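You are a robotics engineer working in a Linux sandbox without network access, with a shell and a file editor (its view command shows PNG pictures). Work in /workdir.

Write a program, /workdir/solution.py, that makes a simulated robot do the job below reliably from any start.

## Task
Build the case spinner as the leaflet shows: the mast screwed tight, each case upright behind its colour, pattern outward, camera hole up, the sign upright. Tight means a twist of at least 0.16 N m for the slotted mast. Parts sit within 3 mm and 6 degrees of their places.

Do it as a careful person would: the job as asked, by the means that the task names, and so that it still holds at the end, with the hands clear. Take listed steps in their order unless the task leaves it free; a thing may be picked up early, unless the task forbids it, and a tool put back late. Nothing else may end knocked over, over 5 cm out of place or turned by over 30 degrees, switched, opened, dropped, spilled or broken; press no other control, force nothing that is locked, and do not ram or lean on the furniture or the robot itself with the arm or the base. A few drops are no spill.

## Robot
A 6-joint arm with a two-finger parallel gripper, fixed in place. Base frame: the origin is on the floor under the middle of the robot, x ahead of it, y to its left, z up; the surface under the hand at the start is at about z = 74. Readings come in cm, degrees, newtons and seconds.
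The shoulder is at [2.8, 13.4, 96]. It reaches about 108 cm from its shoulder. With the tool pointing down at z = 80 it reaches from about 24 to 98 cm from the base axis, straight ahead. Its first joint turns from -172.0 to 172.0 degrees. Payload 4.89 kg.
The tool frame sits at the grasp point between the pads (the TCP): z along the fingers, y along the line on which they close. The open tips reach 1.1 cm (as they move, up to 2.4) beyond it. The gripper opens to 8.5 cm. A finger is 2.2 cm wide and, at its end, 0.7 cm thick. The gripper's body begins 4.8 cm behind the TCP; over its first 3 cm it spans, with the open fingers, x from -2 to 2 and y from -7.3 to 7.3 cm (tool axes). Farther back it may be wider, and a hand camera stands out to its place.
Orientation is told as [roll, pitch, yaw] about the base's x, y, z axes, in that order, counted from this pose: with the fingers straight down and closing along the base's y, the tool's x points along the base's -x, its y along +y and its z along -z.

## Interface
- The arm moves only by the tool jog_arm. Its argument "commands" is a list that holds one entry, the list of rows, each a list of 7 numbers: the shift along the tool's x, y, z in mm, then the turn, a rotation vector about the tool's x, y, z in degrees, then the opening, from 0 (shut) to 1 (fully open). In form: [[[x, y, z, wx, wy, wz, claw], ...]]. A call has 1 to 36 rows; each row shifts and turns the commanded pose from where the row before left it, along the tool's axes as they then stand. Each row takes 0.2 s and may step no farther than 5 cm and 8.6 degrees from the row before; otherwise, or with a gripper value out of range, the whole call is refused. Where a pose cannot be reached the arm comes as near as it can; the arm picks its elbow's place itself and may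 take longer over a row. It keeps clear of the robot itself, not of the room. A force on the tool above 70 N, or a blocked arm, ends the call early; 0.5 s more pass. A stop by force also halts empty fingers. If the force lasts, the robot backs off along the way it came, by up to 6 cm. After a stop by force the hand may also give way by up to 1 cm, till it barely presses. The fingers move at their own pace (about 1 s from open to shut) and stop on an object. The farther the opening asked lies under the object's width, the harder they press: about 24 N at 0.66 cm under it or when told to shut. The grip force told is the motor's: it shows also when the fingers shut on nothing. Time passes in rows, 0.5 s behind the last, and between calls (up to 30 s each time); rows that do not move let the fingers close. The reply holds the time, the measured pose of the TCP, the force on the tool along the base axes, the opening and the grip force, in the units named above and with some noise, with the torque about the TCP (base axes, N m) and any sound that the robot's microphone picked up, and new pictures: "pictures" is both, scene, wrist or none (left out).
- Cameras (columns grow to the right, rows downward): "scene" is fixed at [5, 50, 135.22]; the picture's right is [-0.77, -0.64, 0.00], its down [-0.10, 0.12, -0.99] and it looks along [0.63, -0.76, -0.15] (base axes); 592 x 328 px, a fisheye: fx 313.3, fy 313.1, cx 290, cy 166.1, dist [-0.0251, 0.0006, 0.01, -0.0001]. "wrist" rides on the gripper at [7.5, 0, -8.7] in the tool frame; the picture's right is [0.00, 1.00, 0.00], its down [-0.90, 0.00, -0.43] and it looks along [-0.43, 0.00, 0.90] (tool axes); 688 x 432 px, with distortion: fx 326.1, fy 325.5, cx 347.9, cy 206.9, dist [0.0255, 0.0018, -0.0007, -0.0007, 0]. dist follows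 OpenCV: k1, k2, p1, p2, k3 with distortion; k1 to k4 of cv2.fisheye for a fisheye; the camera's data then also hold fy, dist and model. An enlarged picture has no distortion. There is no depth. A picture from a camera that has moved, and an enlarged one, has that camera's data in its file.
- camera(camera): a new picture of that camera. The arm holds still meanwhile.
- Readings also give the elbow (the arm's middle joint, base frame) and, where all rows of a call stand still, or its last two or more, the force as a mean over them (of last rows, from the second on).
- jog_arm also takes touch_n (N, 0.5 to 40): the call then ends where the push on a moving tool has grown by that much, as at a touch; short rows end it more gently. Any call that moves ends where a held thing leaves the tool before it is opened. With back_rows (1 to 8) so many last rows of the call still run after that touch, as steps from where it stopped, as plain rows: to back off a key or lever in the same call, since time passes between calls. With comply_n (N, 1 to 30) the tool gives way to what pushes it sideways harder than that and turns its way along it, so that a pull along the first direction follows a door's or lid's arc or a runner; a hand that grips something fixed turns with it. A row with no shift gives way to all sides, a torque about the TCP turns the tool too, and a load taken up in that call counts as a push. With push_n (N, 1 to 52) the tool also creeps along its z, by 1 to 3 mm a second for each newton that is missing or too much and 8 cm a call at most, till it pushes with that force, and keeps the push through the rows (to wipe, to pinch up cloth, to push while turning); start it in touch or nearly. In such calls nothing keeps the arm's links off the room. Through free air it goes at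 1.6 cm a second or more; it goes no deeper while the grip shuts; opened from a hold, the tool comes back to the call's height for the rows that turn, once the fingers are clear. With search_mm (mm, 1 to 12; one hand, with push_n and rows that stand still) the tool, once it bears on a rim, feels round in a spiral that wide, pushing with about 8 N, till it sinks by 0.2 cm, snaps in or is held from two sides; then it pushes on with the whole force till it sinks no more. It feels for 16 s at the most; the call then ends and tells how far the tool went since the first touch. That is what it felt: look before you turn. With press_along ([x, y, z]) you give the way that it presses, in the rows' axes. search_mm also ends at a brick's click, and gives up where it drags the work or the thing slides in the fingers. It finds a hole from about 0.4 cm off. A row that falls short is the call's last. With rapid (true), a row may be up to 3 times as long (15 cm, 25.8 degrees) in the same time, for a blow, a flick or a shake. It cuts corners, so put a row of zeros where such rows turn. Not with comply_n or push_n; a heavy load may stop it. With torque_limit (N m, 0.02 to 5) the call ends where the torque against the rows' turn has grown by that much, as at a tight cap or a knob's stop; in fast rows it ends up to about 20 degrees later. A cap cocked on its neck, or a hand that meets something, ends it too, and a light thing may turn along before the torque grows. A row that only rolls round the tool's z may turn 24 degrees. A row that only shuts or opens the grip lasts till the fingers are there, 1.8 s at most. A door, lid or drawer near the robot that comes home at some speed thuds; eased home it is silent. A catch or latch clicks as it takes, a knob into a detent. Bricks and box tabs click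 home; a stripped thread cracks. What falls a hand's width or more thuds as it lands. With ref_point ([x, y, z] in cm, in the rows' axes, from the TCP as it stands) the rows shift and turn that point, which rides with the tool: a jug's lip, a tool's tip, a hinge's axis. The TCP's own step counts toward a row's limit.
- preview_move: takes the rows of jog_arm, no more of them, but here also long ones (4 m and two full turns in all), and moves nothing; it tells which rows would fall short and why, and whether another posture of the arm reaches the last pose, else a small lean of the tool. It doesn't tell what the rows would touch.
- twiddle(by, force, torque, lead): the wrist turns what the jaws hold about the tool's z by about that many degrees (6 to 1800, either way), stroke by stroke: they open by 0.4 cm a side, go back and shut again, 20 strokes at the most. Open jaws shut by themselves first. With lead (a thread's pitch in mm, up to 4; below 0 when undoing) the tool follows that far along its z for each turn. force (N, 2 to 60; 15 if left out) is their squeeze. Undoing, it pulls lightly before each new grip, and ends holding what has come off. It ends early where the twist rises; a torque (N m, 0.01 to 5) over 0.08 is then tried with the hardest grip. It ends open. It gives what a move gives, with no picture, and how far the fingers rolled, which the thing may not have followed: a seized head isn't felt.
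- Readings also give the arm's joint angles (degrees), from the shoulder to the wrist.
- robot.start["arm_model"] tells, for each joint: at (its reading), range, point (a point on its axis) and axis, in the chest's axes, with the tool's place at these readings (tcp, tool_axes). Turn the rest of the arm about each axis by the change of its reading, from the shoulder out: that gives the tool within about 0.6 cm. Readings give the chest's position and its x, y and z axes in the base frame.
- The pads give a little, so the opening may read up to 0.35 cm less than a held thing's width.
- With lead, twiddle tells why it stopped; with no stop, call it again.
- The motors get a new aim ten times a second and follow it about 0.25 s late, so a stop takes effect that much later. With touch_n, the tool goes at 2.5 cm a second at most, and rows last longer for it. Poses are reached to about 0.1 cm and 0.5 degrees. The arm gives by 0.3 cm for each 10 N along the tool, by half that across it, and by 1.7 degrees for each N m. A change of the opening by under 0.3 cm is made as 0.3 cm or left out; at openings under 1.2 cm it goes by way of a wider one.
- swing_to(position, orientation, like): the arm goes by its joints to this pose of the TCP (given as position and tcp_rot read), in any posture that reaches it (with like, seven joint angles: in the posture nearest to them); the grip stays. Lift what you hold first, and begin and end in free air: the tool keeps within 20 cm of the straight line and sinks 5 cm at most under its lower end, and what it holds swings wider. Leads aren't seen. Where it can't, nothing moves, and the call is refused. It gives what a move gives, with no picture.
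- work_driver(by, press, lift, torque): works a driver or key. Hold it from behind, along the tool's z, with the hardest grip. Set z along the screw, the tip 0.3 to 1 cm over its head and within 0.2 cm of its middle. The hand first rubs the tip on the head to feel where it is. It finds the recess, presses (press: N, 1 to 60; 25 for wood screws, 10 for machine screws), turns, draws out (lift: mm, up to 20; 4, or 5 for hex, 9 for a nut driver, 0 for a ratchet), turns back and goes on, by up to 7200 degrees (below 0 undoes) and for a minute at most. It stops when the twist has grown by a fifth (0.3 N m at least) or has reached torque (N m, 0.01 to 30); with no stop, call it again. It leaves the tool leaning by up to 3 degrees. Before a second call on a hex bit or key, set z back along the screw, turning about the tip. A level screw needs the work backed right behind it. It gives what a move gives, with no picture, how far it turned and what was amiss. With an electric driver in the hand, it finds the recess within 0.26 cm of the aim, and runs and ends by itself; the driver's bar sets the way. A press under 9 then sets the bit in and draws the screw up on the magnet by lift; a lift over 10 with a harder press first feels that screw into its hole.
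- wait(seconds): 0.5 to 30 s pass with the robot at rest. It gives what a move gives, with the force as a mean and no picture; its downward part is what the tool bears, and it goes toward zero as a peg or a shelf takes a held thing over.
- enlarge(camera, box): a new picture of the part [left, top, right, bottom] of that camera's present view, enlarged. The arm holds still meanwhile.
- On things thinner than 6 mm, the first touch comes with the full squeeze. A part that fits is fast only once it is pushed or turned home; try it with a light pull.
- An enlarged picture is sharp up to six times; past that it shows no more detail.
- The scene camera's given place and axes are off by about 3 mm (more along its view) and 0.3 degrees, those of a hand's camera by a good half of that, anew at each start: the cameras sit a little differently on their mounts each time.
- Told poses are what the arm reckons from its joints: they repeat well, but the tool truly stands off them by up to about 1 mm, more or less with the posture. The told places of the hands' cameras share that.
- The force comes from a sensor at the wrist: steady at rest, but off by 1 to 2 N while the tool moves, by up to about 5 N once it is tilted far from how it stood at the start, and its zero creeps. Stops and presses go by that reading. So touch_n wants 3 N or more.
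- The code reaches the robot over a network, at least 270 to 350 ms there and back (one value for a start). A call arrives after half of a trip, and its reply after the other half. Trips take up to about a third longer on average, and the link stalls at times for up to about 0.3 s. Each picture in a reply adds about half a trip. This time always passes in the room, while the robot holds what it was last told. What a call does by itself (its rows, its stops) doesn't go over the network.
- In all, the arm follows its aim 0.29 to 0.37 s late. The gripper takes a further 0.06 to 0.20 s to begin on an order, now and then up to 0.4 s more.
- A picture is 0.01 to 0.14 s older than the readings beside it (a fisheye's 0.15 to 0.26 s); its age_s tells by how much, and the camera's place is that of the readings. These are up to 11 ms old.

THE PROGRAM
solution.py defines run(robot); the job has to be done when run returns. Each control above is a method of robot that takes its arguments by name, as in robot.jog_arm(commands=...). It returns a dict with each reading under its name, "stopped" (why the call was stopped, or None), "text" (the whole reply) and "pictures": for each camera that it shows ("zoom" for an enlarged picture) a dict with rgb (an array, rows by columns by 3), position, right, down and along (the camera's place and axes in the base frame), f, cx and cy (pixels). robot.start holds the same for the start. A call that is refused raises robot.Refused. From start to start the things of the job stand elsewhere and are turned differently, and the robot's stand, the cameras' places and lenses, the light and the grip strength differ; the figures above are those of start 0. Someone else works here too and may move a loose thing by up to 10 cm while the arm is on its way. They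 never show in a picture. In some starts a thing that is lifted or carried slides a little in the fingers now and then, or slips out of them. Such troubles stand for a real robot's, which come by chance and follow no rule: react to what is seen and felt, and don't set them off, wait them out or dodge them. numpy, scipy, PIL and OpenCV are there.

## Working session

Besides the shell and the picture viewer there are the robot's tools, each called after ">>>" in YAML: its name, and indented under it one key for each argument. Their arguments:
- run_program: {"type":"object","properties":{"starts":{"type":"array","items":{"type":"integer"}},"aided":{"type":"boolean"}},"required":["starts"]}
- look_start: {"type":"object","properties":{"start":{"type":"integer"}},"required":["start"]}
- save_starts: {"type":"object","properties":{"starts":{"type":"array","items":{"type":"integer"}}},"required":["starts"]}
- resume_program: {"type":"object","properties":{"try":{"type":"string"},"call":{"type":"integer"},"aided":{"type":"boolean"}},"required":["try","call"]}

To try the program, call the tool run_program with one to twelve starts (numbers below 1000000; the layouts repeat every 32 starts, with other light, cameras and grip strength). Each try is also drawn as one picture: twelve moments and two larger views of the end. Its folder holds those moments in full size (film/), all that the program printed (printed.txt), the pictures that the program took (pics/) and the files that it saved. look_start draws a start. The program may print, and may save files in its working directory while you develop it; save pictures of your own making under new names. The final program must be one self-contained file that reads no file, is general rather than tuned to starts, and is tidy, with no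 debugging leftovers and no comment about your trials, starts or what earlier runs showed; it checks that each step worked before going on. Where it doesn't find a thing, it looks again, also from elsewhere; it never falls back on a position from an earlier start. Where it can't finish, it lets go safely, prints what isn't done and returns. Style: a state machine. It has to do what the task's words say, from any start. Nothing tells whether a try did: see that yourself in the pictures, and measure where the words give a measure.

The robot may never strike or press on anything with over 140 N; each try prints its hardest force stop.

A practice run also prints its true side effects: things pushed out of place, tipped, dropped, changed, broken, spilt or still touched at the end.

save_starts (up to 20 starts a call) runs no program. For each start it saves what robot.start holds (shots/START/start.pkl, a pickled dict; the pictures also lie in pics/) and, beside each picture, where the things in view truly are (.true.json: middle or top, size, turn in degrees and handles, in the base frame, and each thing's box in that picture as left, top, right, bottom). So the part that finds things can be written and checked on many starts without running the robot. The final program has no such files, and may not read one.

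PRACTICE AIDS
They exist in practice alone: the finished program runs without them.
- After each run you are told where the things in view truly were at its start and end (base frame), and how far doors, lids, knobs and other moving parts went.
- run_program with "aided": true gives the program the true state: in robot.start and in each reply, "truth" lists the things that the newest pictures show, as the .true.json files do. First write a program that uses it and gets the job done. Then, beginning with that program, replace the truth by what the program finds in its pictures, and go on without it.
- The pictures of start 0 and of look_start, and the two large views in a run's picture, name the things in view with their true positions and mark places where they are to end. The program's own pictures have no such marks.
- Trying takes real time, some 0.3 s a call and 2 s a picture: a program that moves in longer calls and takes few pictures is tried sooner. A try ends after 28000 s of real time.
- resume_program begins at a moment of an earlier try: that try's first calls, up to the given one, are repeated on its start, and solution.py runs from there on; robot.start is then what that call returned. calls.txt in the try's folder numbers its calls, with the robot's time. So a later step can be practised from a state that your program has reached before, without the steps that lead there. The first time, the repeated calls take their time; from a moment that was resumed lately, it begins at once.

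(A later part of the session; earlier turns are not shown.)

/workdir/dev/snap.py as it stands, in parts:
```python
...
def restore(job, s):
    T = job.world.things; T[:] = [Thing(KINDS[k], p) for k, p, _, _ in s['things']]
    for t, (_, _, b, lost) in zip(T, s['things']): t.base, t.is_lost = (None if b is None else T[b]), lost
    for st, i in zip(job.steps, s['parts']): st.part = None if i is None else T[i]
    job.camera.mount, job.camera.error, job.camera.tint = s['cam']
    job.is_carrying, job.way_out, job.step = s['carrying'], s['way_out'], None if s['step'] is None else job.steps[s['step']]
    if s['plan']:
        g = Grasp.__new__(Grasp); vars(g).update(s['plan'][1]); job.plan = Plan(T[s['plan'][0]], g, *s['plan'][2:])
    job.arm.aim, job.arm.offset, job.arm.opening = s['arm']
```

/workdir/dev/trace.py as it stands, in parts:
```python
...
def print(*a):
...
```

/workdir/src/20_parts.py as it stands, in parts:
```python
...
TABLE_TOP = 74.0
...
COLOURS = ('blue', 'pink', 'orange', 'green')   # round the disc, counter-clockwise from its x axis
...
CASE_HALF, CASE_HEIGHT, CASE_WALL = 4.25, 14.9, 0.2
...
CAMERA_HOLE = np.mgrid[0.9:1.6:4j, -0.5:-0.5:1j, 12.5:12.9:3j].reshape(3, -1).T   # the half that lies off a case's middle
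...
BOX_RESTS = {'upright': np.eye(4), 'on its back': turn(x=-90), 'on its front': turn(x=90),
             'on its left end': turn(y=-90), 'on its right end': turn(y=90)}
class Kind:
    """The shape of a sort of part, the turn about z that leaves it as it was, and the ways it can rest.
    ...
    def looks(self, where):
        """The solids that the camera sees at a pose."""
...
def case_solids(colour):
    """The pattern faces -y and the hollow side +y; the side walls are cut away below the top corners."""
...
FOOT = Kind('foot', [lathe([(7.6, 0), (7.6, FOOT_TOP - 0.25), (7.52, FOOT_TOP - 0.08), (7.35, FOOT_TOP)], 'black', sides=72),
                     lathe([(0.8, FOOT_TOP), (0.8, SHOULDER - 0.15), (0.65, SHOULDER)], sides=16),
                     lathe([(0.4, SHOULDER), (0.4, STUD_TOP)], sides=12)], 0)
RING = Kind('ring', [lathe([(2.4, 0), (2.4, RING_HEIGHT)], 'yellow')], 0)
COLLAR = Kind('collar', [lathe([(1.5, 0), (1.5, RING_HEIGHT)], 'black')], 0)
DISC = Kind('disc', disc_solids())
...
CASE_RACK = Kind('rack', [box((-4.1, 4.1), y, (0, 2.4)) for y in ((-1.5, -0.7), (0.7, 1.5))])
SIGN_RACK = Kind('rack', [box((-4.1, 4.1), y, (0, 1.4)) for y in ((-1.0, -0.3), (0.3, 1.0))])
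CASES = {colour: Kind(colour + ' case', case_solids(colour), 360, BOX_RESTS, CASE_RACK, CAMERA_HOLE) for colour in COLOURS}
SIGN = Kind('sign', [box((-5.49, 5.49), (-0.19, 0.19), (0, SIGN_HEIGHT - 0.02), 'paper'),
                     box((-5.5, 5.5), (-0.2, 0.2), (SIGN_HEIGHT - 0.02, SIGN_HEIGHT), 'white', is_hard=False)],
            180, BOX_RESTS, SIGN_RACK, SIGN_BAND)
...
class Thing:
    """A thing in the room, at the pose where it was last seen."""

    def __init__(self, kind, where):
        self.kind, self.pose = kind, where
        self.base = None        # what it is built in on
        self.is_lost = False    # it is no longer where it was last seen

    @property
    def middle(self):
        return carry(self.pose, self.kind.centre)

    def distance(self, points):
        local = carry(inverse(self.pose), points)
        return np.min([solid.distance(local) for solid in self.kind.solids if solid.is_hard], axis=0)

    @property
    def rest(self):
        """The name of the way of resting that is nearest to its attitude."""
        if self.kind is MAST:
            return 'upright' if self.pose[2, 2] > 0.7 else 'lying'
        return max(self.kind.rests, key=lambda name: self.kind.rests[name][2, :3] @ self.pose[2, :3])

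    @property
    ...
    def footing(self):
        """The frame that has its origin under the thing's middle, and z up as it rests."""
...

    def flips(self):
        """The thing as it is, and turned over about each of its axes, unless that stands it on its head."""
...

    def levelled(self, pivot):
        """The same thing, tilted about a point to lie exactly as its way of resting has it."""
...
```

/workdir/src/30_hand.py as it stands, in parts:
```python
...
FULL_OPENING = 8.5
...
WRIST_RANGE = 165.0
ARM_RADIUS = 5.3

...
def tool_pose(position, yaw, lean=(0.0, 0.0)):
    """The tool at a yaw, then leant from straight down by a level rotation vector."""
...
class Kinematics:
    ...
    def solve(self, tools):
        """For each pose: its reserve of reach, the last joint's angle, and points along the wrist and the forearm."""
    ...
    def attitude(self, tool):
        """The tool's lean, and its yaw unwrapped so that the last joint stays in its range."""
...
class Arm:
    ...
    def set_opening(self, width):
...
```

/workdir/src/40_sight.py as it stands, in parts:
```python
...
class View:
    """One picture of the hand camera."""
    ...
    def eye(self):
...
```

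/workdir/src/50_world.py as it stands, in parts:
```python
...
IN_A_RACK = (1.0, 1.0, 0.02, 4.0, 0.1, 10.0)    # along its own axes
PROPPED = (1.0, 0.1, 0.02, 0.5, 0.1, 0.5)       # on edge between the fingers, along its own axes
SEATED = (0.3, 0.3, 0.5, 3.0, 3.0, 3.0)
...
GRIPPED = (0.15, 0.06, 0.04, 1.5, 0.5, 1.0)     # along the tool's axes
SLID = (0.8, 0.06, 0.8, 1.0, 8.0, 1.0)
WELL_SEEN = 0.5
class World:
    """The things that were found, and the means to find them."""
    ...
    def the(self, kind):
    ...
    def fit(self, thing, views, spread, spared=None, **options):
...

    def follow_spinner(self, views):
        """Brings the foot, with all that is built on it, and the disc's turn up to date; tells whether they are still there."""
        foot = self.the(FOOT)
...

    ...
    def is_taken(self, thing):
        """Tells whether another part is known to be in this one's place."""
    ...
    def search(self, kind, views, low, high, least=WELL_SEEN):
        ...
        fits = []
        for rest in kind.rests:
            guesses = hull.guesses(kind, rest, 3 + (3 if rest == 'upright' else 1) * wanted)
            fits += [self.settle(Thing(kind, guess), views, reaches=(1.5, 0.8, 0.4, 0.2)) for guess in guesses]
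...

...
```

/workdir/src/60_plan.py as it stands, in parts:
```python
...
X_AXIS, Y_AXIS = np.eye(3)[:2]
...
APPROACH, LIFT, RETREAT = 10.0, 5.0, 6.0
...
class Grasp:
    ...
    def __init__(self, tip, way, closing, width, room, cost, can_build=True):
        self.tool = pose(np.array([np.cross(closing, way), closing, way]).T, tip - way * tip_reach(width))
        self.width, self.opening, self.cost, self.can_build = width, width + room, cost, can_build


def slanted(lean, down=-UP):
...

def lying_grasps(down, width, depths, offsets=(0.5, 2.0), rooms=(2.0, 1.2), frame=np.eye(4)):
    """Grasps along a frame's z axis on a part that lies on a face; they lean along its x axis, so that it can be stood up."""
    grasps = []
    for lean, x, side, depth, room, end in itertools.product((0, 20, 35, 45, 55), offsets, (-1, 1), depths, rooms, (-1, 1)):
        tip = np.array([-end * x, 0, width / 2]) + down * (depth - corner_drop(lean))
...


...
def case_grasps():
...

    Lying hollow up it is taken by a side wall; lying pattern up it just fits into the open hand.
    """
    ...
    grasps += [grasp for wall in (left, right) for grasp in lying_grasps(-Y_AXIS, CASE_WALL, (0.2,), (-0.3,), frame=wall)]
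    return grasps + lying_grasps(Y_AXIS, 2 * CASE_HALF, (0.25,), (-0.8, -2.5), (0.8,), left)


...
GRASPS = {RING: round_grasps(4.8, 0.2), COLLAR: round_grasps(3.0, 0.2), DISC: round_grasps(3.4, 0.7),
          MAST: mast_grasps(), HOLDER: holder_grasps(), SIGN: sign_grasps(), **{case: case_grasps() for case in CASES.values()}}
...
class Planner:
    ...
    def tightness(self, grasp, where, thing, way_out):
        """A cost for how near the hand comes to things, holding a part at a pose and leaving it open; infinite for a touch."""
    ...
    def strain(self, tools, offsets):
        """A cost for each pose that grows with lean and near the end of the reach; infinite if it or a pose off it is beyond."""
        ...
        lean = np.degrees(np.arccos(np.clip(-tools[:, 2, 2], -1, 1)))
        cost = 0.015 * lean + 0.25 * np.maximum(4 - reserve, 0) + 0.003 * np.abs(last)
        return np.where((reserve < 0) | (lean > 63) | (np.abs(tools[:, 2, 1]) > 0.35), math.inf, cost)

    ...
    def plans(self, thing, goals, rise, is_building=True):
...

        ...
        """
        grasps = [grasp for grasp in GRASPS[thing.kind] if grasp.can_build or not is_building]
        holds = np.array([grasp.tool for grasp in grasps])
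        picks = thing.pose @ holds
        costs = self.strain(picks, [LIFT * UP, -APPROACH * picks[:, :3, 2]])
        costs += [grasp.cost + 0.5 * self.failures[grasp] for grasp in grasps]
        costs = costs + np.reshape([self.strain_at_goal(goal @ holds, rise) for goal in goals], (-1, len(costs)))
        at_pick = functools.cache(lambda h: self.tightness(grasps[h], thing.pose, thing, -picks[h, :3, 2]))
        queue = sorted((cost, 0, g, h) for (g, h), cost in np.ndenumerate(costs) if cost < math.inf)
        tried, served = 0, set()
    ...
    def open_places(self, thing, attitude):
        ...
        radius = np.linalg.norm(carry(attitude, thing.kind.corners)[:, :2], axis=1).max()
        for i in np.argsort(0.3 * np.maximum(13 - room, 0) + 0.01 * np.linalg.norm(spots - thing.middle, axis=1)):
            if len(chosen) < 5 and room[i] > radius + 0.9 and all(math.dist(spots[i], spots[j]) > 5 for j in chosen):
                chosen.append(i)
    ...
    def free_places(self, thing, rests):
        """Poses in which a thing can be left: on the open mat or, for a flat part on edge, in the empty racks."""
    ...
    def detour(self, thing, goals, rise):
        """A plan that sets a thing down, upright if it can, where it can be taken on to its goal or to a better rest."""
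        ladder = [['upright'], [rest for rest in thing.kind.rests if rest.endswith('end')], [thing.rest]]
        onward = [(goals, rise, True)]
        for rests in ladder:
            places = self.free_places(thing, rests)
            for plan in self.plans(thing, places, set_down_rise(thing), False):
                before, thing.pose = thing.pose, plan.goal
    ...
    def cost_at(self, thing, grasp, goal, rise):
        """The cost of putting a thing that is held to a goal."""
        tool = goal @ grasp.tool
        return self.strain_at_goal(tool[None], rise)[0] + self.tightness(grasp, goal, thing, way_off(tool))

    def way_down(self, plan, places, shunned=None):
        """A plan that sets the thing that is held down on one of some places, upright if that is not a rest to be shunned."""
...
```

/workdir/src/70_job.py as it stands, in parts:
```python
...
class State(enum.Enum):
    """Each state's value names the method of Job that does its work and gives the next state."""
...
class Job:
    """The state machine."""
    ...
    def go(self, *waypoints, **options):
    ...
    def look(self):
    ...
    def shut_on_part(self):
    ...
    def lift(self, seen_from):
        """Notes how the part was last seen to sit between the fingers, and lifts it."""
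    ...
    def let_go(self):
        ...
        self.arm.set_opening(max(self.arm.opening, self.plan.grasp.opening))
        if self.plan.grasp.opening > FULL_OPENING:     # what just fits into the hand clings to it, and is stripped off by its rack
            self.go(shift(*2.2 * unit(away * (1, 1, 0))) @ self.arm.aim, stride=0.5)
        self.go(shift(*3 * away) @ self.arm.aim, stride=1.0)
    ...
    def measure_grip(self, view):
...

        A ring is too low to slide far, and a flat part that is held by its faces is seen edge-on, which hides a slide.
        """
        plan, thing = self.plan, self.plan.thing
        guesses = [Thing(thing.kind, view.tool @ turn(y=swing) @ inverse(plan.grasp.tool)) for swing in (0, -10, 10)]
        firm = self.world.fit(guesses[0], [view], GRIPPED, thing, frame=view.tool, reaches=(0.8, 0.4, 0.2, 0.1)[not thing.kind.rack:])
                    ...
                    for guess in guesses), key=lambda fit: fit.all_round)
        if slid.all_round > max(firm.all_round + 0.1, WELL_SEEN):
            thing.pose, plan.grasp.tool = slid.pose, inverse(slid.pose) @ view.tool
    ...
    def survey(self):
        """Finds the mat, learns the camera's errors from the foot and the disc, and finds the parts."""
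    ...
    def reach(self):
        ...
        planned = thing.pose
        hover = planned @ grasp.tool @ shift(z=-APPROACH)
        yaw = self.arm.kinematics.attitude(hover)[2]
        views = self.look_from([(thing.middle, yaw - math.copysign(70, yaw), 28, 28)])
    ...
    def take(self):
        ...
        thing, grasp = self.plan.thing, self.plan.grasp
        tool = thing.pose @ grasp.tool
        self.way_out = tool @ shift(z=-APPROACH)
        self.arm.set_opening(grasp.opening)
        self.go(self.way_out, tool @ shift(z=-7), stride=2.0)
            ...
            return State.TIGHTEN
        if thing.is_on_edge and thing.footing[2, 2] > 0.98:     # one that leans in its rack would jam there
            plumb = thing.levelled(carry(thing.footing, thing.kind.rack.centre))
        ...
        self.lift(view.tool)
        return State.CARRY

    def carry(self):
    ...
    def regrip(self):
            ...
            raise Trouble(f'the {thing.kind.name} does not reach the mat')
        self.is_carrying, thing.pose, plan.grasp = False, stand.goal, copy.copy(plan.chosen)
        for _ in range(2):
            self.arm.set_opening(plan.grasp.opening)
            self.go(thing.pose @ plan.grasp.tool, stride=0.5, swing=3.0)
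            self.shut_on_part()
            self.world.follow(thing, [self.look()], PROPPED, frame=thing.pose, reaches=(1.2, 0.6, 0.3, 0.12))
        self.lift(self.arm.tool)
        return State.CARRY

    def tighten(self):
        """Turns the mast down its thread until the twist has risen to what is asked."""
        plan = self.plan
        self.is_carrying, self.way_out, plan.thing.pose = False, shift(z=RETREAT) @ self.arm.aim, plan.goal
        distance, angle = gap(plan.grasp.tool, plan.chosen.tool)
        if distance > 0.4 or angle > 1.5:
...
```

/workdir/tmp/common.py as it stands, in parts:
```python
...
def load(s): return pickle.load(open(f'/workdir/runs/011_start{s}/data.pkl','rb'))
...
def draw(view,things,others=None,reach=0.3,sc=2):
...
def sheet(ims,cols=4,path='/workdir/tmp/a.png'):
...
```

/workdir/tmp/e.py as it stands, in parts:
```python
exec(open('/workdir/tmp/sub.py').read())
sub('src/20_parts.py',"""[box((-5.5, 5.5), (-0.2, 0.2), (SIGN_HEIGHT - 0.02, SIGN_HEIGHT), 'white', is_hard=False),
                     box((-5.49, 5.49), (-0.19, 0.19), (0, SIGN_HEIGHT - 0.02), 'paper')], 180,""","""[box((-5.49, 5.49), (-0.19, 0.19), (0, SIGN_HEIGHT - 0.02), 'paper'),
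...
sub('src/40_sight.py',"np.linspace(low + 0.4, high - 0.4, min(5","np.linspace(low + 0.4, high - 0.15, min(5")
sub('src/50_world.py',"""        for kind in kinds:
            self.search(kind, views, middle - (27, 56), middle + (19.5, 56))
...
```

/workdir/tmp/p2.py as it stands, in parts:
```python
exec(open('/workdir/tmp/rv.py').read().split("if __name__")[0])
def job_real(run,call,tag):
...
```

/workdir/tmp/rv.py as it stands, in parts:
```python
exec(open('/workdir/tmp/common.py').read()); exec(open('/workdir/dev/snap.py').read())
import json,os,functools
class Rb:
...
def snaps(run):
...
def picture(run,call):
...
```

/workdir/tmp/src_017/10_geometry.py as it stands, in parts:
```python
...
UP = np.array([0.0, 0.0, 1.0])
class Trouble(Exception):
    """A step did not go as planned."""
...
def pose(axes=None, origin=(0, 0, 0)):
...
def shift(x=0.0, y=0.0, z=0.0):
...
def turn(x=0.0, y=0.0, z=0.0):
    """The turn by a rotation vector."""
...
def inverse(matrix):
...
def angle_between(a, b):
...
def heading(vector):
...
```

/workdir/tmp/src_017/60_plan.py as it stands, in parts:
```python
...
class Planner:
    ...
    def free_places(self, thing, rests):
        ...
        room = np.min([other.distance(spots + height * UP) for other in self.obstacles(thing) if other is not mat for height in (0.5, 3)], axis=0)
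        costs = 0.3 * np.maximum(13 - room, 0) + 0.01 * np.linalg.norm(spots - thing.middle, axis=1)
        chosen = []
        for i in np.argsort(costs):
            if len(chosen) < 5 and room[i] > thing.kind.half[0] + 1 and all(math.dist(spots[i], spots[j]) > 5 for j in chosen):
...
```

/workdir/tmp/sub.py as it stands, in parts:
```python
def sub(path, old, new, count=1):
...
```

```bash
cd /workdir && cat > tmp/ed.py <<'EOF'
exec(open('/workdir/tmp/sub.py').read())
def between(path,a,b):
    s=open('/workdir/'+path).read(); i=s.index(a); return s[i:s.index(b,i)]
sub('src/30_hand.py','ARM_RADIUS = 5.3','ARM_RADIUS = 7.0')
sub('src/20_parts.py', '''CASES = {colour: Kind(colour + ' case', case_solids(colour), 360, BOX_RESTS, CASE_RACK, CAMERA_HOLE) for colour in COLOURS}
''','''CASES = {colour: Kind(colour + ' case', case_solids(colour), 360, BOX_RESTS | {'on its head': turn(y=180)}, CASE_RACK, CAMERA_HOLE)
         for colour in COLOURS}
''')
sub('src/20_parts.py', '''    def flips(self):''','''    @property
    def as_taken(self):
        """The pose that the fingers go by: a flat part that leans in its rack counts as hanging plumb under its top."""
        if not self.is_on_edge or self.footing[2, 2] < 0.975 or carry(self.pose, self.kind.corners)[:, 2].min() > TABLE_TOP + 1.3:
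            return self.pose
        return self.levelled(carry(self.footing, 1.7 * carry(self.kind.rests[self.rest], self.kind.centre))).pose

    def flips(self):''')
sub('src/60_plan.py', '''        grasps = [grasp for grasp in GRASPS[thing.kind] if grasp.can_build or not is_building]
        holds = np.array([grasp.tool for grasp in grasps])
        picks = thing.pose @ holds
''','''        grasps = [grasp for grasp in GRASPS[thing.kind]
                  if (grasp.can_build or not is_building) and not (grasp.clings and thing.is_on_edge)]
        holds, start = np.array([grasp.tool for grasp in grasps]), thing.as_taken
        picks = start @ holds
''')
sub('src/60_plan.py', '''        at_pick = functools.cache(lambda h: self.tightness(grasps[h], thing.pose, thing, -picks[h, :3, 2]))
''','''        costs[np.ix_([not Thing(thing.kind, goal).is_on_edge for goal in goals], [grasp.clings for grasp in grasps])] = math.inf
        at_pick = functools.cache(lambda h: self.tightness(grasps[h], start, thing, -picks[h, :3, 2]))
''')
sub('src/60_plan.py', '''        self.width, self.opening, self.cost, self.can_build = width, width + room, cost, can_build
''','''        self.width, self.opening, self.cost, self.can_build = width, width + room, cost, can_build
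        self.clings = width >= FULL_OPENING     # such a part stays in the open hand unless a rack strips it off
''')
sub('src/60_plan.py', '''        ladder = [['upright'], [rest for rest in thing.kind.rests if rest.endswith('end')], [thing.rest]]
        onward = [(goals, rise, True)]
        for rests in ladder:
            places = self.free_places(thing, rests)
''','''        onward = [(goals, rise, True)]
        for endings in ('upright', 'end', ('lying', 'back', 'front'), 'head'):
            places = self.free_places(thing, [rest for rest in thing.kind.rests if rest.endswith(endings)])
''')
sub('src/60_plan.py', '''        tool = goal @ grasp.tool
        return self.strain_at_goal''','''        tool = goal @ grasp.tool
        if grasp.clings and not Thing(thing.kind, goal).is_on_edge:
            return math.inf
        return self.strain_at_goal''')
sub('src/60_plan.py', '''        for i in np.argsort(0.3 * np.maximum(13 - room, 0) + 0.01 * np.linalg.norm(spots - thing.middle, axis=1)):
''','''        costs = 0.3 * np.maximum(13 - room, 0) + 0.01 * np.linalg.norm(spots - thing.middle, axis=1)
        for i in np.argsort(costs + 0.04 * np.maximum(mat.middle[0] - 4 - spots[:, 0], 0)):
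''')
sub('src/70_job.py', '''        if self.plan.grasp.opening > FULL_OPENING:     # what just fits into the hand clings to it, and is stripped off by its rack
''','''        if self.plan.grasp.clings:
''')
sub('src/70_job.py', '''        hover = planned @ grasp.tool @ shift(z=-APPROACH)
''','''        hover = thing.as_taken @ grasp.tool @ shift(z=-APPROACH)
''')
sub('src/70_job.py', '''        tool = thing.pose @ grasp.tool
        self.way_out = tool @ shift(z=-APPROACH)
''','''        tool = thing.as_taken @ grasp.tool
        self.way_out = tool @ shift(z=-APPROACH)
''')
sub('src/70_job.py', between('src/70_job.py','        if thing.is_on_edge and thing.footing[2, 2] > 0.98:','        return State.CARRY'),
'''        seen_from = view.tool
        if thing.as_taken is not thing.pose:    # a part that leans in its rack would jam there
            thing.pose = thing.levelled(carry(thing.footing, thing.kind.rack.centre)).pose
            self.go(thing.pose @ grasp.tool, stride=0.4)
            seen_from = self.arm.aim
        self.shut_on_part()
        self.lift(seen_from)
''')
sub('src/70_job.py', between('src/70_job.py','        guesses = [Thing(thing.kind, view.tool @ turn(y=swing)','        if slid.all_round > max'),
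'''        held = Thing(thing.kind, view.tool @ inverse(plan.grasp.tool))
        firm = self.world.fit(held, [view], GRIPPED, thing, frame=view.tool, reaches=(0.8, 0.4, 0.2, 0.1)[not thing.kind.rack:])
        thing.pose = firm.pose
        if thing.kind in (RING, COLLAR) or (thing.kind is SIGN and plan.grasp.can_build):
            return
        slides = itertools.product((0,), (0, -10, 10)) if firm.all_round > 0.7 else itertools.product((0, 0.9), range(-21, 22, 7))
        guesses = [shift(z=-drop) @ view.tool @ turn(y=swing) @ inverse(plan.grasp.tool) for drop, swing in slides]
        slid = max((self.world.fit(Thing(thing.kind, guess), [view], SLID, thing, frame=view.tool, reaches=(1.5, 0.8, 0.4, 0.2, 0.1))
                    for guess in guesses), key=lambda fit: fit.all_round)
''')
sub('src/70_job.py', '''A ring is too low to slide far, and a flat part that is held by its faces is seen edge-on, which hides a slide.''',
 '''A ring is too low to slide far, and the thin sign is seen edge-on, which hides a slide.''')
sub('src/70_job.py', between('src/70_job.py','        self.is_carrying, thing.pose, plan.grasp = False, stand.goal','        return State.CARRY'),
'''        self.is_carrying, thing.pose, plan.grasp = False, stand.goal, copy.copy(plan.chosen)
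        for span in (5, 1):
            tool = thing.pose @ plan.grasp.tool
            self.arm.set_opening(plan.grasp.width + 1.2)
            self.go(tool_pose(tool[:3, 3] - 0.4 * UP, self.arm.kinematics.attitude(tool)[2]), stride=0.5, swing=3.0)
            self.arm.set_opening(plan.grasp.width + 0.2)
            if not self.world.follow_along(thing, self.look(), span):
                thing.is_lost = True
                raise Trouble(f'the {thing.kind.name} does not stand between the fingers')
        self.arm.set_opening(plan.grasp.width + 1.2)
        self.go(thing.pose @ plan.grasp.tool, stride=0.5, swing=3.0)
        self.shut_on_part()
        self.lift(self.arm.aim)
''')
sub('src/50_world.py','PROPPED = (1.0, 0.1, 0.02, 0.5, 0.1, 0.5)       #','PROPPED = (0.4, 0.3, 0.02, 2.0, 0.1, 1.0)       #')
sub('src/50_world.py','''    def follow_spinner(''','''    def follow_along(self, thing, view, span):
        """Finds a flat part that stands on edge up to a span along its own line; tells whether it is seen."""
        fits = [self.fit(Thing(thing.kind, thing.pose @ shift(x)), [view], PROPPED, thing, frame=thing.pose, reaches=(0.8, 0.4, 0.2, 0.1))
                for x in np.arange(-span, span + 0.1, 0.5)]
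        best = max(fits, key=lambda fit: fit.support + fit.all_round)
        thing.pose = thing.pose @ shift((inverse(thing.pose) @ best.pose)[0, 3])
        return best.support > WELL_SEEN - 0.1

    def follow_spinner(''')
sub('src/50_world.py','''        for rest in kind.rests:
            guesses''','''        for rest in [rest for rest in kind.rests if rest != 'on its head']:
            guesses''')
sub('dev/snap.py',"vars(g).update(s['plan'][1]);","vars(g).update({'clings': False} | s['plan'][1]);")
EOF
python tmp/ed.py && python build.py && (OMP_NUM_THREADS=1 timeout 400 python tmp/p2.py 1 50 | grep -v Done > tmp/o1.txt & OMP_NUM_THREADS=1 timeout 400 python tmp/p1.py 9 16 20 25 2 3 21 26 28 29 1 27 > tmp/o2.txt; wait); cat tmp/o1.txt; grep -v Done tmp/o2.txt
```

```text
upright c4.8 45>45 r3 0s | STEP c0.8 10>10 r3 1s
case [-3. 32.] back 342 !!there is no way to put the blue case in its holder
case [-3. 18.] front 53 its front c4.9 20>20 r3 1s | upright c5.5 35>55 r3 2s | STEP c1.1 10>10 r3 1s
case [ 2. 24.] front 77 its front c4.7 20>20 r3 1s | upright c4.5 35>55 r3 0s | STEP c0.8 10>10 r3 1s
case [-0. 21.] back 347 !!there is no way to put the blue case in its holder
case [ -3. -34.] back 350 !!there is no way to put the blue case in its holder
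case [-1. 25.] back 217 !!there is no way to put the blue case in its holder
case [-8. 20.] front 90 its front c4.8 20>20 r3 1s | upright c5.5 35>55 r3 3s | STEP c1.1 10>10 r3 1s
case [-12.  15.] front 48 its front c4.8 20>20 r3 1s | upright c4.9 35>55 r3 0s | STEP c0.8 10>10 r3 1s
case [-5. 13.] back 139 !!there is no way to put the blue case in its holder
case [ 6. 12.] front 59 its front c6.1 45>45 r3 1s | upright c5.5 35>55 r3 3s | STEP c1.1 10>10 r3 1s
sign [-0. 31.] back 272  its back c5.1 0>0 r3 1s |  left end c4.1 45>45 r3 0s | STEP c2.5 45>45 r3 0s
case [-2. 33.] back 165 !!there is no way to put the blue case in its holder
9 16s ri3.2 ~co3.3 di0.4 co3.0 ma0.0 ho1.2/15 ho1.4/15 ho1.6/15 ho2.5/15c pi1.1/10 gr1.4/10 ~bl2.2/30 bl1.4/10 ~or1.6/30 or1.8c si0.5
16 17s ri3.2 di0.4 co3.4 ma0.0 ho1.1/15 ho1.3/15 ho2.4/15 ho2.4/15 gr1.0/10 pi1.2c or2.5/20c ~bl2.1/40 bl1.6/10 si0.5
20 18s missing collar ri3.2 ~ho0.9 di0.4 co3.1 ma0.0 ho1.1/15 ho1.3/15 ho2.4/15 ho2.5/15 gr0.9/10 pi1.0c or2.7/20c ~bl2.4/40 bl1.5 si0.5
25 13s ri3.3 di0.4 co3.3 ma0.0 ho1.0/15 ho1.4/15 ho2.1/15c ho2.3/15 gr1.0/10 pi1.2c or2.5/20 ~bl2.1/40c bl1.6/10 si0.5
2 12s ri3.2 di0.4 co3.4 ~ma2.8/55 ma0.0r ho1.2/15 ho1.4/15 ho2.4/15 ~ho2.8/55 ho3.4/30 pi0.5 or0.8 gr1.0c bl1.4/10c si0.4
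3 17s ri3.2 ~ma1.7/13 di0.5 co3.2 ~ma2.1/55 ma0.0 ho1.3/15 ho1.3/15 ho2.3/15 ho2.5/15 pi0.5 bl0.6 gr0.7 or0.8 si0.4
21 12s ri3.2 di0.4 co3.3 ~ma4.3/55 ma0.0 ho1.1/15 ho1.4/15 ho1.8/15 ho2.4/15 gr0.5 pi0.6 or0.7 bl0.8 si0.2
26 16s ri3.2 di0.4 co3.3 ~ma1.8/17 ~ma3.2/55 ma0.0 ho1.1/15 ho1.3/15 ho2.3/15 ho2.5/15 gr0.5 pi0.6 or0.7 bl0.8 si0.2
28 13s ri3.2 ~ma3.7/55 di0.4r co3.3 ma0.0 ho1.3/15 ho1.5/15 ho2.4/15 ~ho2.4/45 ~ho2.0/45 ho2.3/15 pi0.7 gr0.8 or1.0/10 bl2.6/20 si0.4
29 13s ri3.2 di0.4 co3.4 ~ma1.7/17 ~ma1.7/55 ma0.0 ho1.2/15 ho1.4/15 ho1.8/15 ~ho2.4/35 ~ho2.0/45 ho2.2/15 or0.6 bl0.6 pi0.7 gr0.8 si0.2
1 11s ri3.2 di0.4 co3.2 ma0.0 ho1.2/15 ho1.3/15 ho2.4/15 ~ho2.5/35 ~ho2.0/45 ho2.3/15 gr0.5 pi0.6 or0.8 bl1.0/10 si0.5
27 15s ri3.2 di0.4 co3.3 ma0.0 ho1.3/15 ho1.5/15 ~ho3.0/55 ~ho2.6/60 ho2.3/15 ~ho3.7/45 ~ho2.6/60 ho2.5/15 or0.6 pi0.7 gr0.8 bl0.9 si0.5
```

```bash
cd /workdir && cat > tmp/ed.py <<'EOF'
exec(open('/workdir/tmp/sub.py').read())
sub('src/30_hand.py','ARM_RADIUS = 7.0','ARM_RADIUS = 6.7')
sub('src/20_parts.py', '''CASES = {colour: Kind(colour + ' case', case_solids(colour), 360, BOX_RESTS | {'on its head': turn(y=180)}, CASE_RACK, CAMERA_HOLE)
         for colour in COLOURS}
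''','''CASES = {colour: Kind(colour + ' case', case_solids(colour), 360, BOX_RESTS, CASE_RACK, CAMERA_HOLE) for colour in COLOURS}
''')
sub('src/60_plan.py', """('lying', 'back', 'front'), 'head'):""", """('lying', 'back', 'front')):""")
sub('src/50_world.py','''        for rest in [rest for rest in kind.rests if rest != 'on its head']:
''','''        for rest in kind.rests:
''')
sub('src/60_plan.py', """        cost = 0.015 * lean + 0.25""", """        cost = 0.015 * lean + 0.4 * np.maximum(lean - 62, 0) + 0.25""")
sub('src/60_plan.py', """(lean > 63)""", """(lean > 72)""")
EOF
python tmp/ed.py && python build.py && (OMP_NUM_THREADS=1 timeout 400 python tmp/p2.py 1 60 | grep -v Done > tmp/o1.txt & OMP_NUM_THREADS=1 timeout 400 python tmp/p1.py 9 16 2 3 21 26 28 29 1 27 6 15 > tmp/o2.txt; wait); cat tmp/o1.txt; grep -v Done tmp/o2.txt | sed -E 's/ri3.[0-9] //; s/ (pi|gr|or|bl|si|ho|di|co)[0-9.]+(\/1[05])?c?//g'
```

```text
upright c4.8 45>45 r3 0s | STEP c0.8 10>10 r3 1s
case [-3. 32.] back 342 !!there is no way to put the blue case in its holder
case [-3. 18.] front 53 its front c4.8 20>20 r3 1s | upright c8.8 20>70 r3 4s | STEP c1.2 10>10 r3 1s
case [-0. 21.] back 347 !!there is no way to put the blue case in its holder
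case [ -3. -34.] back 350 !!there is no way to put the blue case in its holder
case [-1. 25.] back 217 !!there is no way to put the blue case in its holder
case [-5. 13.] back 139 !!there is no way to put the blue case in its holder
case [ 6. 12.] front 59 its front c6.0 45>45 r3 1s | upright c8.8 20>70 r3 4s | STEP c1.2 10>10 r3 1s
sign [-0. 31.] back 272  its back c5.1 0>0 r3 1s |  left end c4.1 45>45 r3 0s | STEP c2.5 45>45 r3 0s
case [-2. 33.] back 165 !!there is no way to put the blue case in its holder
sign [ 6. 12.] back 159 !!there is no way to put the sign in the slot
sign [ 4. 34.] back 71  its back c4.9 0>0 r3 1s | right end c4.0 45>45 r3 0s | STEP c2.0 45>45 r3 0s
9 17s ~co3.3 ma0.0 ~bl2.2/30 ~or1.6/30
16 17s ma0.0/20c ~bl2.1/40
2 12s ~ma2.8/55 ma0.0r ~ho2.8/55/30
3 17s ~ma1.7/13 ~ma2.1/55 ma0.0
21 12s ~ma4.3/55 ma0.0
26 16s ~ma1.8/17 ~ma3.2/55 ma0.0
28 13s ~ma3.7/55r ma0.0 ~ho2.4/45 ~ho2.0/45/20
29 14s ~ma1.7/17 ~ma1.7/55 ma0.0 ~ho2.4/35 ~ho1.9/45
1 11s ma0.0 ~ho2.5/35 ~ho2.0/45
27 15s ma0.0 ~ho3.0/55 ~ho2.4/60 ~ho3.7/45 ~ho2.4/60
6 11s ma0.0 ~ho2.6/55 ~ho1.9/45
15 14s ma0.0 ~ho2.4/35 ~ho2.2/60
```

```bash
cd /workdir && cat > tmp/q.py <<'EOF'
exec(open('/workdir/tmp/p2.py').read().split("if __name__=='__main__':\n    rng")[0])
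for run,call,xy,rest,yaw in (('017_start130',384,(-3,32),'on its back',342),('017_start130',384,(-1,25),'on its back',217),('017_start137',344,(-5,13),'on its back',139)):
    job=job_real(run,call,'choose'); W=job.world; th=W.the(CASES['blue']); P=job.planner
    th.pose=shift(*W.the(FOOT).middle[:2]+xy,74.8)@turn(z=yaw)@th.kind.rests[rest]
    G=[g for g in GRASPS[th.kind] if g.clings and g.tool[2,2]<0.01 and g.tool[2,3]<7.9]; H=np.array([g.tool for g in G]); picks=th.pose@H; c=P.strain(picks,[LIFT*UP,-APPROACH*picks[:,:3,2]])
    print('top heads',round(heading(th.pose[:3,2])))
    for g,p,x in zip(G,picks,c):
        l=round(angle_between(p[:3,2],-UP))
        if l<40: print(l,g.tool[0,1].round(),round(x,1),round(P.tightness(g,th.pose,th,-p[:3,2]),1),'last',job.arm.kinematics.solve(p[None])[1].round(),np.round([P.cost_at(th,g,goal,3.5) for goal in P.free_places(th,['upright'])],1))
EOF
OMP_NUM_THREADS=1 python tmp/q.py
```

```text
top heads 72
0 -1.0 0.2 1.7 last [-52.] [inf inf inf inf inf inf inf inf]
0 1.0 0.4 1.7 last [128.] [inf inf inf inf inf inf inf inf]
0 -1.0 0.2 1.7 last [-53.] [inf inf inf inf inf inf inf inf]
0 1.0 0.4 1.7 last [127.] [inf inf inf inf inf inf inf inf]
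20 -1.0 0.4 1.4 last [-46.] [inf inf inf inf inf inf inf inf]
20 1.0 0.7 1.4 last [134.] [inf inf inf inf inf inf inf inf]
20 -1.0 0.4 1.4 last [-46.] [inf inf inf inf inf inf inf inf]
20 1.0 0.7 1.4 last [134.] [inf inf inf inf inf inf inf inf]
35 -1.0 inf 1.3 last [-39.] [1.6 inf 1.6 inf 1.6 inf 1.6 inf]
35 1.0 inf 1.3 last [141.] [inf inf  3. inf inf inf  2. inf]
35 -1.0 inf 1.3 last [-40.] [1.6 inf 1.6 inf 1.6 inf 1.6 inf]
35 1.0 inf 1.3 last [140.] [inf inf  3. inf inf inf  2. inf]
top heads -53
0 -1.0 0.2 1.7 last [68.] [inf inf inf inf inf inf inf inf]
0 1.0 0.3 1.7 last [-112.] [inf inf inf inf inf inf inf inf]
0 -1.0 0.2 1.7 last [69.] [inf inf inf inf inf inf inf inf]
0 1.0 0.3 1.7 last [-111.] [inf inf inf inf inf inf inf inf]
20 -1.0 0.5 inf last [61.] [inf inf inf inf inf inf inf inf]
20 1.0 0.7 inf last [-119.] [inf inf inf inf inf inf inf inf]
20 -1.0 0.5 inf last [62.] [inf inf inf inf inf inf inf inf]
20 1.0 0.7 inf last [-118.] [inf inf inf inf inf inf inf inf]
35 -1.0 0.7 inf last [53.] [1.6 inf 1.6 inf 1.6 inf 1.6 inf]
35 1.0 0.9 inf last [-127.] [inf inf  3. inf inf inf  2. inf]
35 -1.0 0.7 inf last [54.] [1.6 inf 1.6 inf 1.6 inf 1.6 inf]
35 1.0 0.9 inf last [-126.] [inf inf  3. inf inf inf  2. inf]
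top heads -131
0 -1.0 0.4 inf last [140.] [inf inf inf inf inf inf inf inf]
0 1.0 0.1 inf last [-40.] [inf inf inf inf inf inf inf inf]
0 -1.0 0.4 1.7 last [141.] [inf inf inf inf inf inf inf inf]
0 1.0 0.1 1.7 last [-39.] [inf inf inf inf inf inf inf inf]
20 -1.0 0.7 inf last [137.] [inf inf inf inf inf inf inf inf]
20 1.0 0.4 inf last [-43.] [inf inf inf inf inf inf inf inf]
20 -1.0 0.7 inf last [138.] [inf inf inf inf inf inf inf inf]
20 1.0 0.4 inf last [-42.] [inf inf inf inf inf inf inf inf]
35 -1.0 0.9 inf last [137.] [1.6 inf 1.6 inf inf inf 1.6 inf]
35 1.0 0.7 inf last [-43.] [inf inf inf inf inf inf 2.4 inf]
35 -1.0 0.9 inf last [139.] [1.6 inf 1.6 inf inf inf 1.6 inf]
35 1.0 0.6 inf last [-41.] [inf inf inf inf inf inf 2.4 inf]
```

```bash
cd /workdir && cat > tmp/ed.py <<'EOF'
exec(open('/workdir/tmp/sub.py').read())
sub('src/60_plan.py', """        cost = 0.015 * lean + 0.4 * np.maximum(lean - 62, 0) + 0.25""", """        cost = 0.015 * lean + 0.25""")
sub('src/60_plan.py', """(lean > 72)""", """(lean > 63)""")
sub('src/60_plan.py', """rooms=(2.0, 1.2), frame=np.eye(4)):""", """rooms=(2.0, 1.2), frame=np.eye(4), leans=(0, 20, 35, 45, 55)):""")
sub('src/60_plan.py', """itertools.product((0, 20, 35, 45, 55), offsets""", """itertools.product(leans, offsets""")
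sub('src/60_plan.py', """    return grasps + lying_grasps(Y_AXIS, 2 * CASE_HALF, (0.25,), (-0.8, -2.5), (0.8,), left)
""", """    grasps += lying_grasps(Y_AXIS, 2 * CASE_HALF - 0.1, (-0.33,), (0, 1), (0.8,), left @ shift(z=0.05), (0,))
    return grasps + lying_grasps(Y_AXIS, 2 * CASE_HALF, (0.25,), (-0.8, -2.5), (0.8,), left, (35, 45, 55))
""")
sub('src/60_plan.py', """lying pattern up it just fits into the open hand.""", """lying pattern up it just fits into the open hand, and more
    loosely so by its rounded shoulders.""")
EOF
python tmp/ed.py && python build.py && cat tmp/t7.py && (OMP_NUM_THREADS=1 timeout 400 python tmp/p2.py 1 40 | grep -v Done > tmp/o1.txt & OMP_NUM_THREADS=1 timeout 560 python tmp/t7.py 017 > tmp/o2.txt; wait); cat tmp/o1.txt; cut -c1-220 tmp/o2.txt
```

```text
exec(open('/workdir/tmp/rv.py').read().split("if __name__")[0])
def replay(run):
    S=snaps(run); L=looks(run,'survey'); job=Job(Rb()); job.camera.mount=[s for s in S if s['tag']=='look'][0]['cam'][0]
    V=iter([View(picture(run,c),job.camera,x['told'],x['width']) for c in L for x in S if x['call']==c and x['tag']=='look'])
    job.look_from=lambda sights:[v for _,v in zip(sights,V)]
    job.survey(); return job
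if __name__=='__main__':
  for d in sorted(p for a in sys.argv[1:] for p in glob.glob(f'/workdir/runs/{a}*')):
    run=d.split('/')[-1]; t0=time.process_time(); job=replay(run); W=job.world
    ref,_=job_at(run,[s for s in snaps(run) if s['tag'] not in ('survey','look')][0]['call'],[s for s in snaps(run) if s['tag'] not in ('survey','look')][0]['tag']); o=[]
    for t in W.things:
        c=[x for x in ref.world.things if x.kind is t.kind]
        r=min(c,key=lambda x:math.dist(x.middle,t.middle)) if c else None
        if r is None or math.dist(r.middle,t.middle)>.3 or (t.kind.period==360 and gap(r.pose,t.pose)[1]>3): o.append(f'{t.kind.name}{t.middle.round(1)}{r and np.round(gap(r.pose,t.pose),1)}')
    print(run,[k.name for k in W.missing()],round(time.process_time()-t0),*o,flush=True)
upright c4.8 45>45 r3 0s | STEP c0.8 10>10 r3 1s
case [-3. 32.] back 342  its back c2.5 0>0 r3 1s | upright c5.0 35>55 r3 0s | STEP c1.3 10>10 r3 1s
case [-3. 18.] front 53 its front c4.9 20>20 r3 1s | upright c5.5 35>55 r3 3s | STEP c1.1 10>10 r3 1s
case [ 2. 24.] front 77 its front c4.7 20>20 r3 1s | upright c4.5 35>55 r3 0s | STEP c0.8 10>10 r3 1s
case [-0. 21.] back 347  its back c2.5 0>0 r3 1s | upright c6.1 35>55 r3 4s | STEP c1.3 0>0 r4 1s
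case [ -3. -34.] back 350  its back c2.5 0>0 r3 0s | upright c4.6 45>45 r3 0s | STEP c0.8 0>0 r3 0s
case [-1. 25.] back 217  its back c2.5 0>0 r3 1s | upright c4.5 35>55 r3 0s | STEP c1.3 10>10 r3 1s
case [-8. 20.] front 90 its front c4.8 20>20 r3 1s | upright c5.5 35>55 r3 3s | STEP c1.1 10>10 r3 1s
case [-12.  15.] front 48 its front c4.8 20>20 r3 1s | upright c4.9 35>55 r3 0s | STEP c0.8 10>10 r3 1s
case [-5. 13.] back 139 !!there is no way to put the blue case in its holder
case [ 6. 12.] front 59 its front c6.1 45>45 r3 1s | upright c5.5 35>55 r3 3s | STEP c1.1 10>10 r3 1s
sign [-0. 31.] back 272  its back c5.1 0>0 r3 1s |  left end c4.1 45>45 r3 0s | STEP c2.5 45>45 r3 0s
017_start130 [] 19
017_start131 [] 20
017_start137 [] 25
017_start149 [] 21
017_start154 [] 19Traceback (most recent call last):
  File "/workdir/tmp/t7.py", line 9, in <module>
    run=d.split('/')[-1]; t0=time.process_time(); job=replay(run); W=job.world
                                                      ~~~~~~^^^^^
  File "/workdir/tmp/t7.py", line 6, in replay
    job.survey(); return job
    ~~~~~~~~~~^^
  File "src", line 1734, in survey
  File "src", line 926, in the
Trouble: the disc is not in sight
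```

```bash
cd /workdir && cat > tmp/q.py <<'EOF'
exec(open('/workdir/tmp/t7.py').read().split("if __name__=='__main__':\n  for d")[0])
run='017_start155'; S=snaps(run); L=looks(run,'survey'); job=Job(Rb()); job.camera.mount=[s for s in S if s['tag']=='look'][0]['cam'][0]
V=[View(picture(run,c),job.camera,x['told'],x['width']) for c in L[:12] for x in S if x['call']==c and x['tag']=='look']
it=iter(V); job.look_from=lambda sights:[v for _,v in zip(sights,it)]
_s=World.settle
def settle(w,t,v,*a,**k):
    f=_s(w,t,v,*a,**k)
    if t.kind is DISC: print(t.middle.round(1),round(heading(t.pose[:3,0])),'->',f.thing.middle.round(1),round(heading(f.pose[:3,0])),round(f.support,2),f.count,w.is_taken(f.thing))
    return f
World.settle=settle
try: job.survey()
except Trouble as e: print(e)
print(len(L),[(t.kind.name,t.middle.round(1)) for t in job.world.things], job.camera.tint)
import json
print([ (t['centre'],t['yaw']) for t in json.load(open('/workdir/shots/155/pics/000_wrist.true.json'))['things']+json.load(open('/workdir/shots/155/pics/000_scene.true.json'))['things'] if 'disc' in t['name']])
sheet([draw(v,[],[],sc=1) for v in (V[1],V[2])],2)
EOF
OMP_NUM_THREADS=1 python tmp/q.py; sed -n '/^class Hull/,$p' src/40_sight.py | head -70
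```

```text
[57.  45.6 76.1] -78 -> [56.8 45.2 76.1] -80 0.45 1141 False
[57.  45.6 76.1] 103 -> [56.8 45.  76.1] 100 0.32 1141 False
[57.  45.6 76.1] 9 -> [56.8 45.  76.1] 10 0.32 1141 False
[57.  45.6 76.1] -172 -> [56.8 45.  76.1] -170 0.32 1141 False
[56.8 45.2 76.1] -80 -> [56.8 45.2 76.1] -80 0.45 1141 False
[57.  45.6 76.1] -78 -> [56.8 45.2 76.1] -80 0.45 1141 False
[57.  45.6 76.1] 103 -> [56.8 45.  76.1] 100 0.32 1141 False
[57.  45.6 76.1] 9 -> [56.8 45.  76.1] 10 0.32 1141 False
[57.  45.6 76.1] -172 -> [56.8 45.  76.1] -170 0.32 1141 False
[56.8 45.2 76.1] -80 -> [56.8 45.2 76.1] -80 0.45 1141 False
the disc is not in sight
45 [('mat', array([64.5, 16.1, 74.4])), ('foot', array([64.4, 16.3, 78.4]))] (np.float32(-0.07665062), np.float32(-0.045885086))
[([56.9, 45.3, 76.1], -169.0), ([56.9, 45.3, 76.1], -169.0)]
class Hull:
    """How well the views agree that a paint fills the space over an area of the table."""
    PITCH = 0.5

    def __init__(self, views, low, high, floor, screens):
        self.views, self.layers = views, {}
        self.open = [view.clear.astype(np.float32) for view in views]
        for (view, mask), thing in itertools.product(zip(views, self.open), screens):
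            for solid in thing.kind.solids:
                corners = carry(thing.pose, solid.points)
                if carry(inverse(view.eye), corners)[:, 2].min() > 2:
                    cv2.fillConvexPoly(mask, cv2.convexHull(view.project(corners).round().astype(np.int32)), 0)
        x, y = np.mgrid[low[0]:high[0]:self.PITCH, low[1]:high[1]:self.PITCH]
        self.ground = np.stack([x, y, floor(x, y)], -1)

    def layer(self, paint, height):
        key = paint, round(height, 1)
        if key not in self.layers:
            total, count = 0.0, 0.0
            for view, mask in zip(self.views, self.open):
                pixels = view.project(self.ground + height * UP)
                shown = sample(mask, pixels)
                total, count = total + shown * sample(view.paint(paint), pixels), count + shown
            self.layers[key] = ((total / np.maximum(count, 1)) ** 2).astype(np.float32)
        return self.layers[key]

    def scores(self, kind, placed):
        """For each spot: how well the part, placed over it like this, fills the hull and ends where that ends."""
        painted = [solid for solid in kind.looks(placed) if solid.paint]
        heights = carry(placed, np.vstack([solid.points for solid in painted]))[:, 2]
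        low, high = heights.min(), heights.max()
        levels = [high - 0.1] if high - low < 1.3 else np.linspace(low + 0.4, high - 0.15, min(5, 2 + int((high - low) / 3)))
        size = math.ceil((kind.radius + 1.5) / self.PITCH)
        x, y = np.mgrid[-size:size + 1, -size:size + 1] * self.PITCH
        total, count = 0.0, 0
        for level in levels:
            spots = carry(inverse(placed), np.stack([x, y, 0 * x + level], -1))
            paints = np.full(x.shape, None)
            for solid in painted:
                paints[(spots @ solid.planes[:, :3].T + solid.planes[:, 3]).max(-1) < 0.18] = solid.paint
            for paint in set(paints.flat) - {None}:
                inside = (paints == paint).astype(np.uint8)
                rim = cv2.dilate(inside, np.ones((7, 7), np.uint8)) - cv2.dilate(inside, np.ones((3, 3), np.uint8))
                weight = 0.3 if paint == 'metal' else 1.0
                template = weight * (inside / inside.sum() - 0.8 * rim / rim.sum())
                total = total + cv2.filter2D(self.layer(paint, level), -1, template, borderType=cv2.BORDER_CONSTANT)
                count += weight
        return total / count

    def guesses(self, kind, rest, most):
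        """The likeliest poses of a part that rests in a given way."""
        found = []
        for yaw in np.arange(0, max(kind.period, 1) if rest == 'upright' else 360, min(15.0, 90 / kind.radius)):
            scores = self.scores(kind, turn(z=yaw) @ kind.rests[rest])
            is_peak = (scores >= cv2.dilate(scores, np.ones((9, 9), np.uint8))) & (scores > 0.15)
            found += [(score, yaw, spot) for score, spot in zip(scores[is_peak], self.ground[is_peak])]
        kept = []
        for score, yaw, spot in sorted(found, key=lambda guess: -guess[0]):
            if len(kept) < most and not any(abs(wrap(yaw - y)) < 50 and math.dist(spot, s) < 3.5 for y, s in kept):
                kept.append((yaw, spot))
        return [shift(*spot) @ turn(z=yaw) @ kind.rests[rest] for yaw, spot in kept]


def slot_heading(view, top):
    """The direction of the slot across the mast's top: along it the brightness changes least."""
    along, across = np.mgrid[-1:1:81j, -0.9:0.9:91j]
    spots, light = np.stack([along, across, 0 * along], -1), np.log(view.rgb.mean(-1) + 10)
    headings = np.arange(0, 180, 0.25)
    profiles = [sample(light, view.project(carry(top @ turn(z=angle), spots))).mean(0) for angle in headings]
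    strengths = np.square(np.diff(profiles)).sum(1)
```

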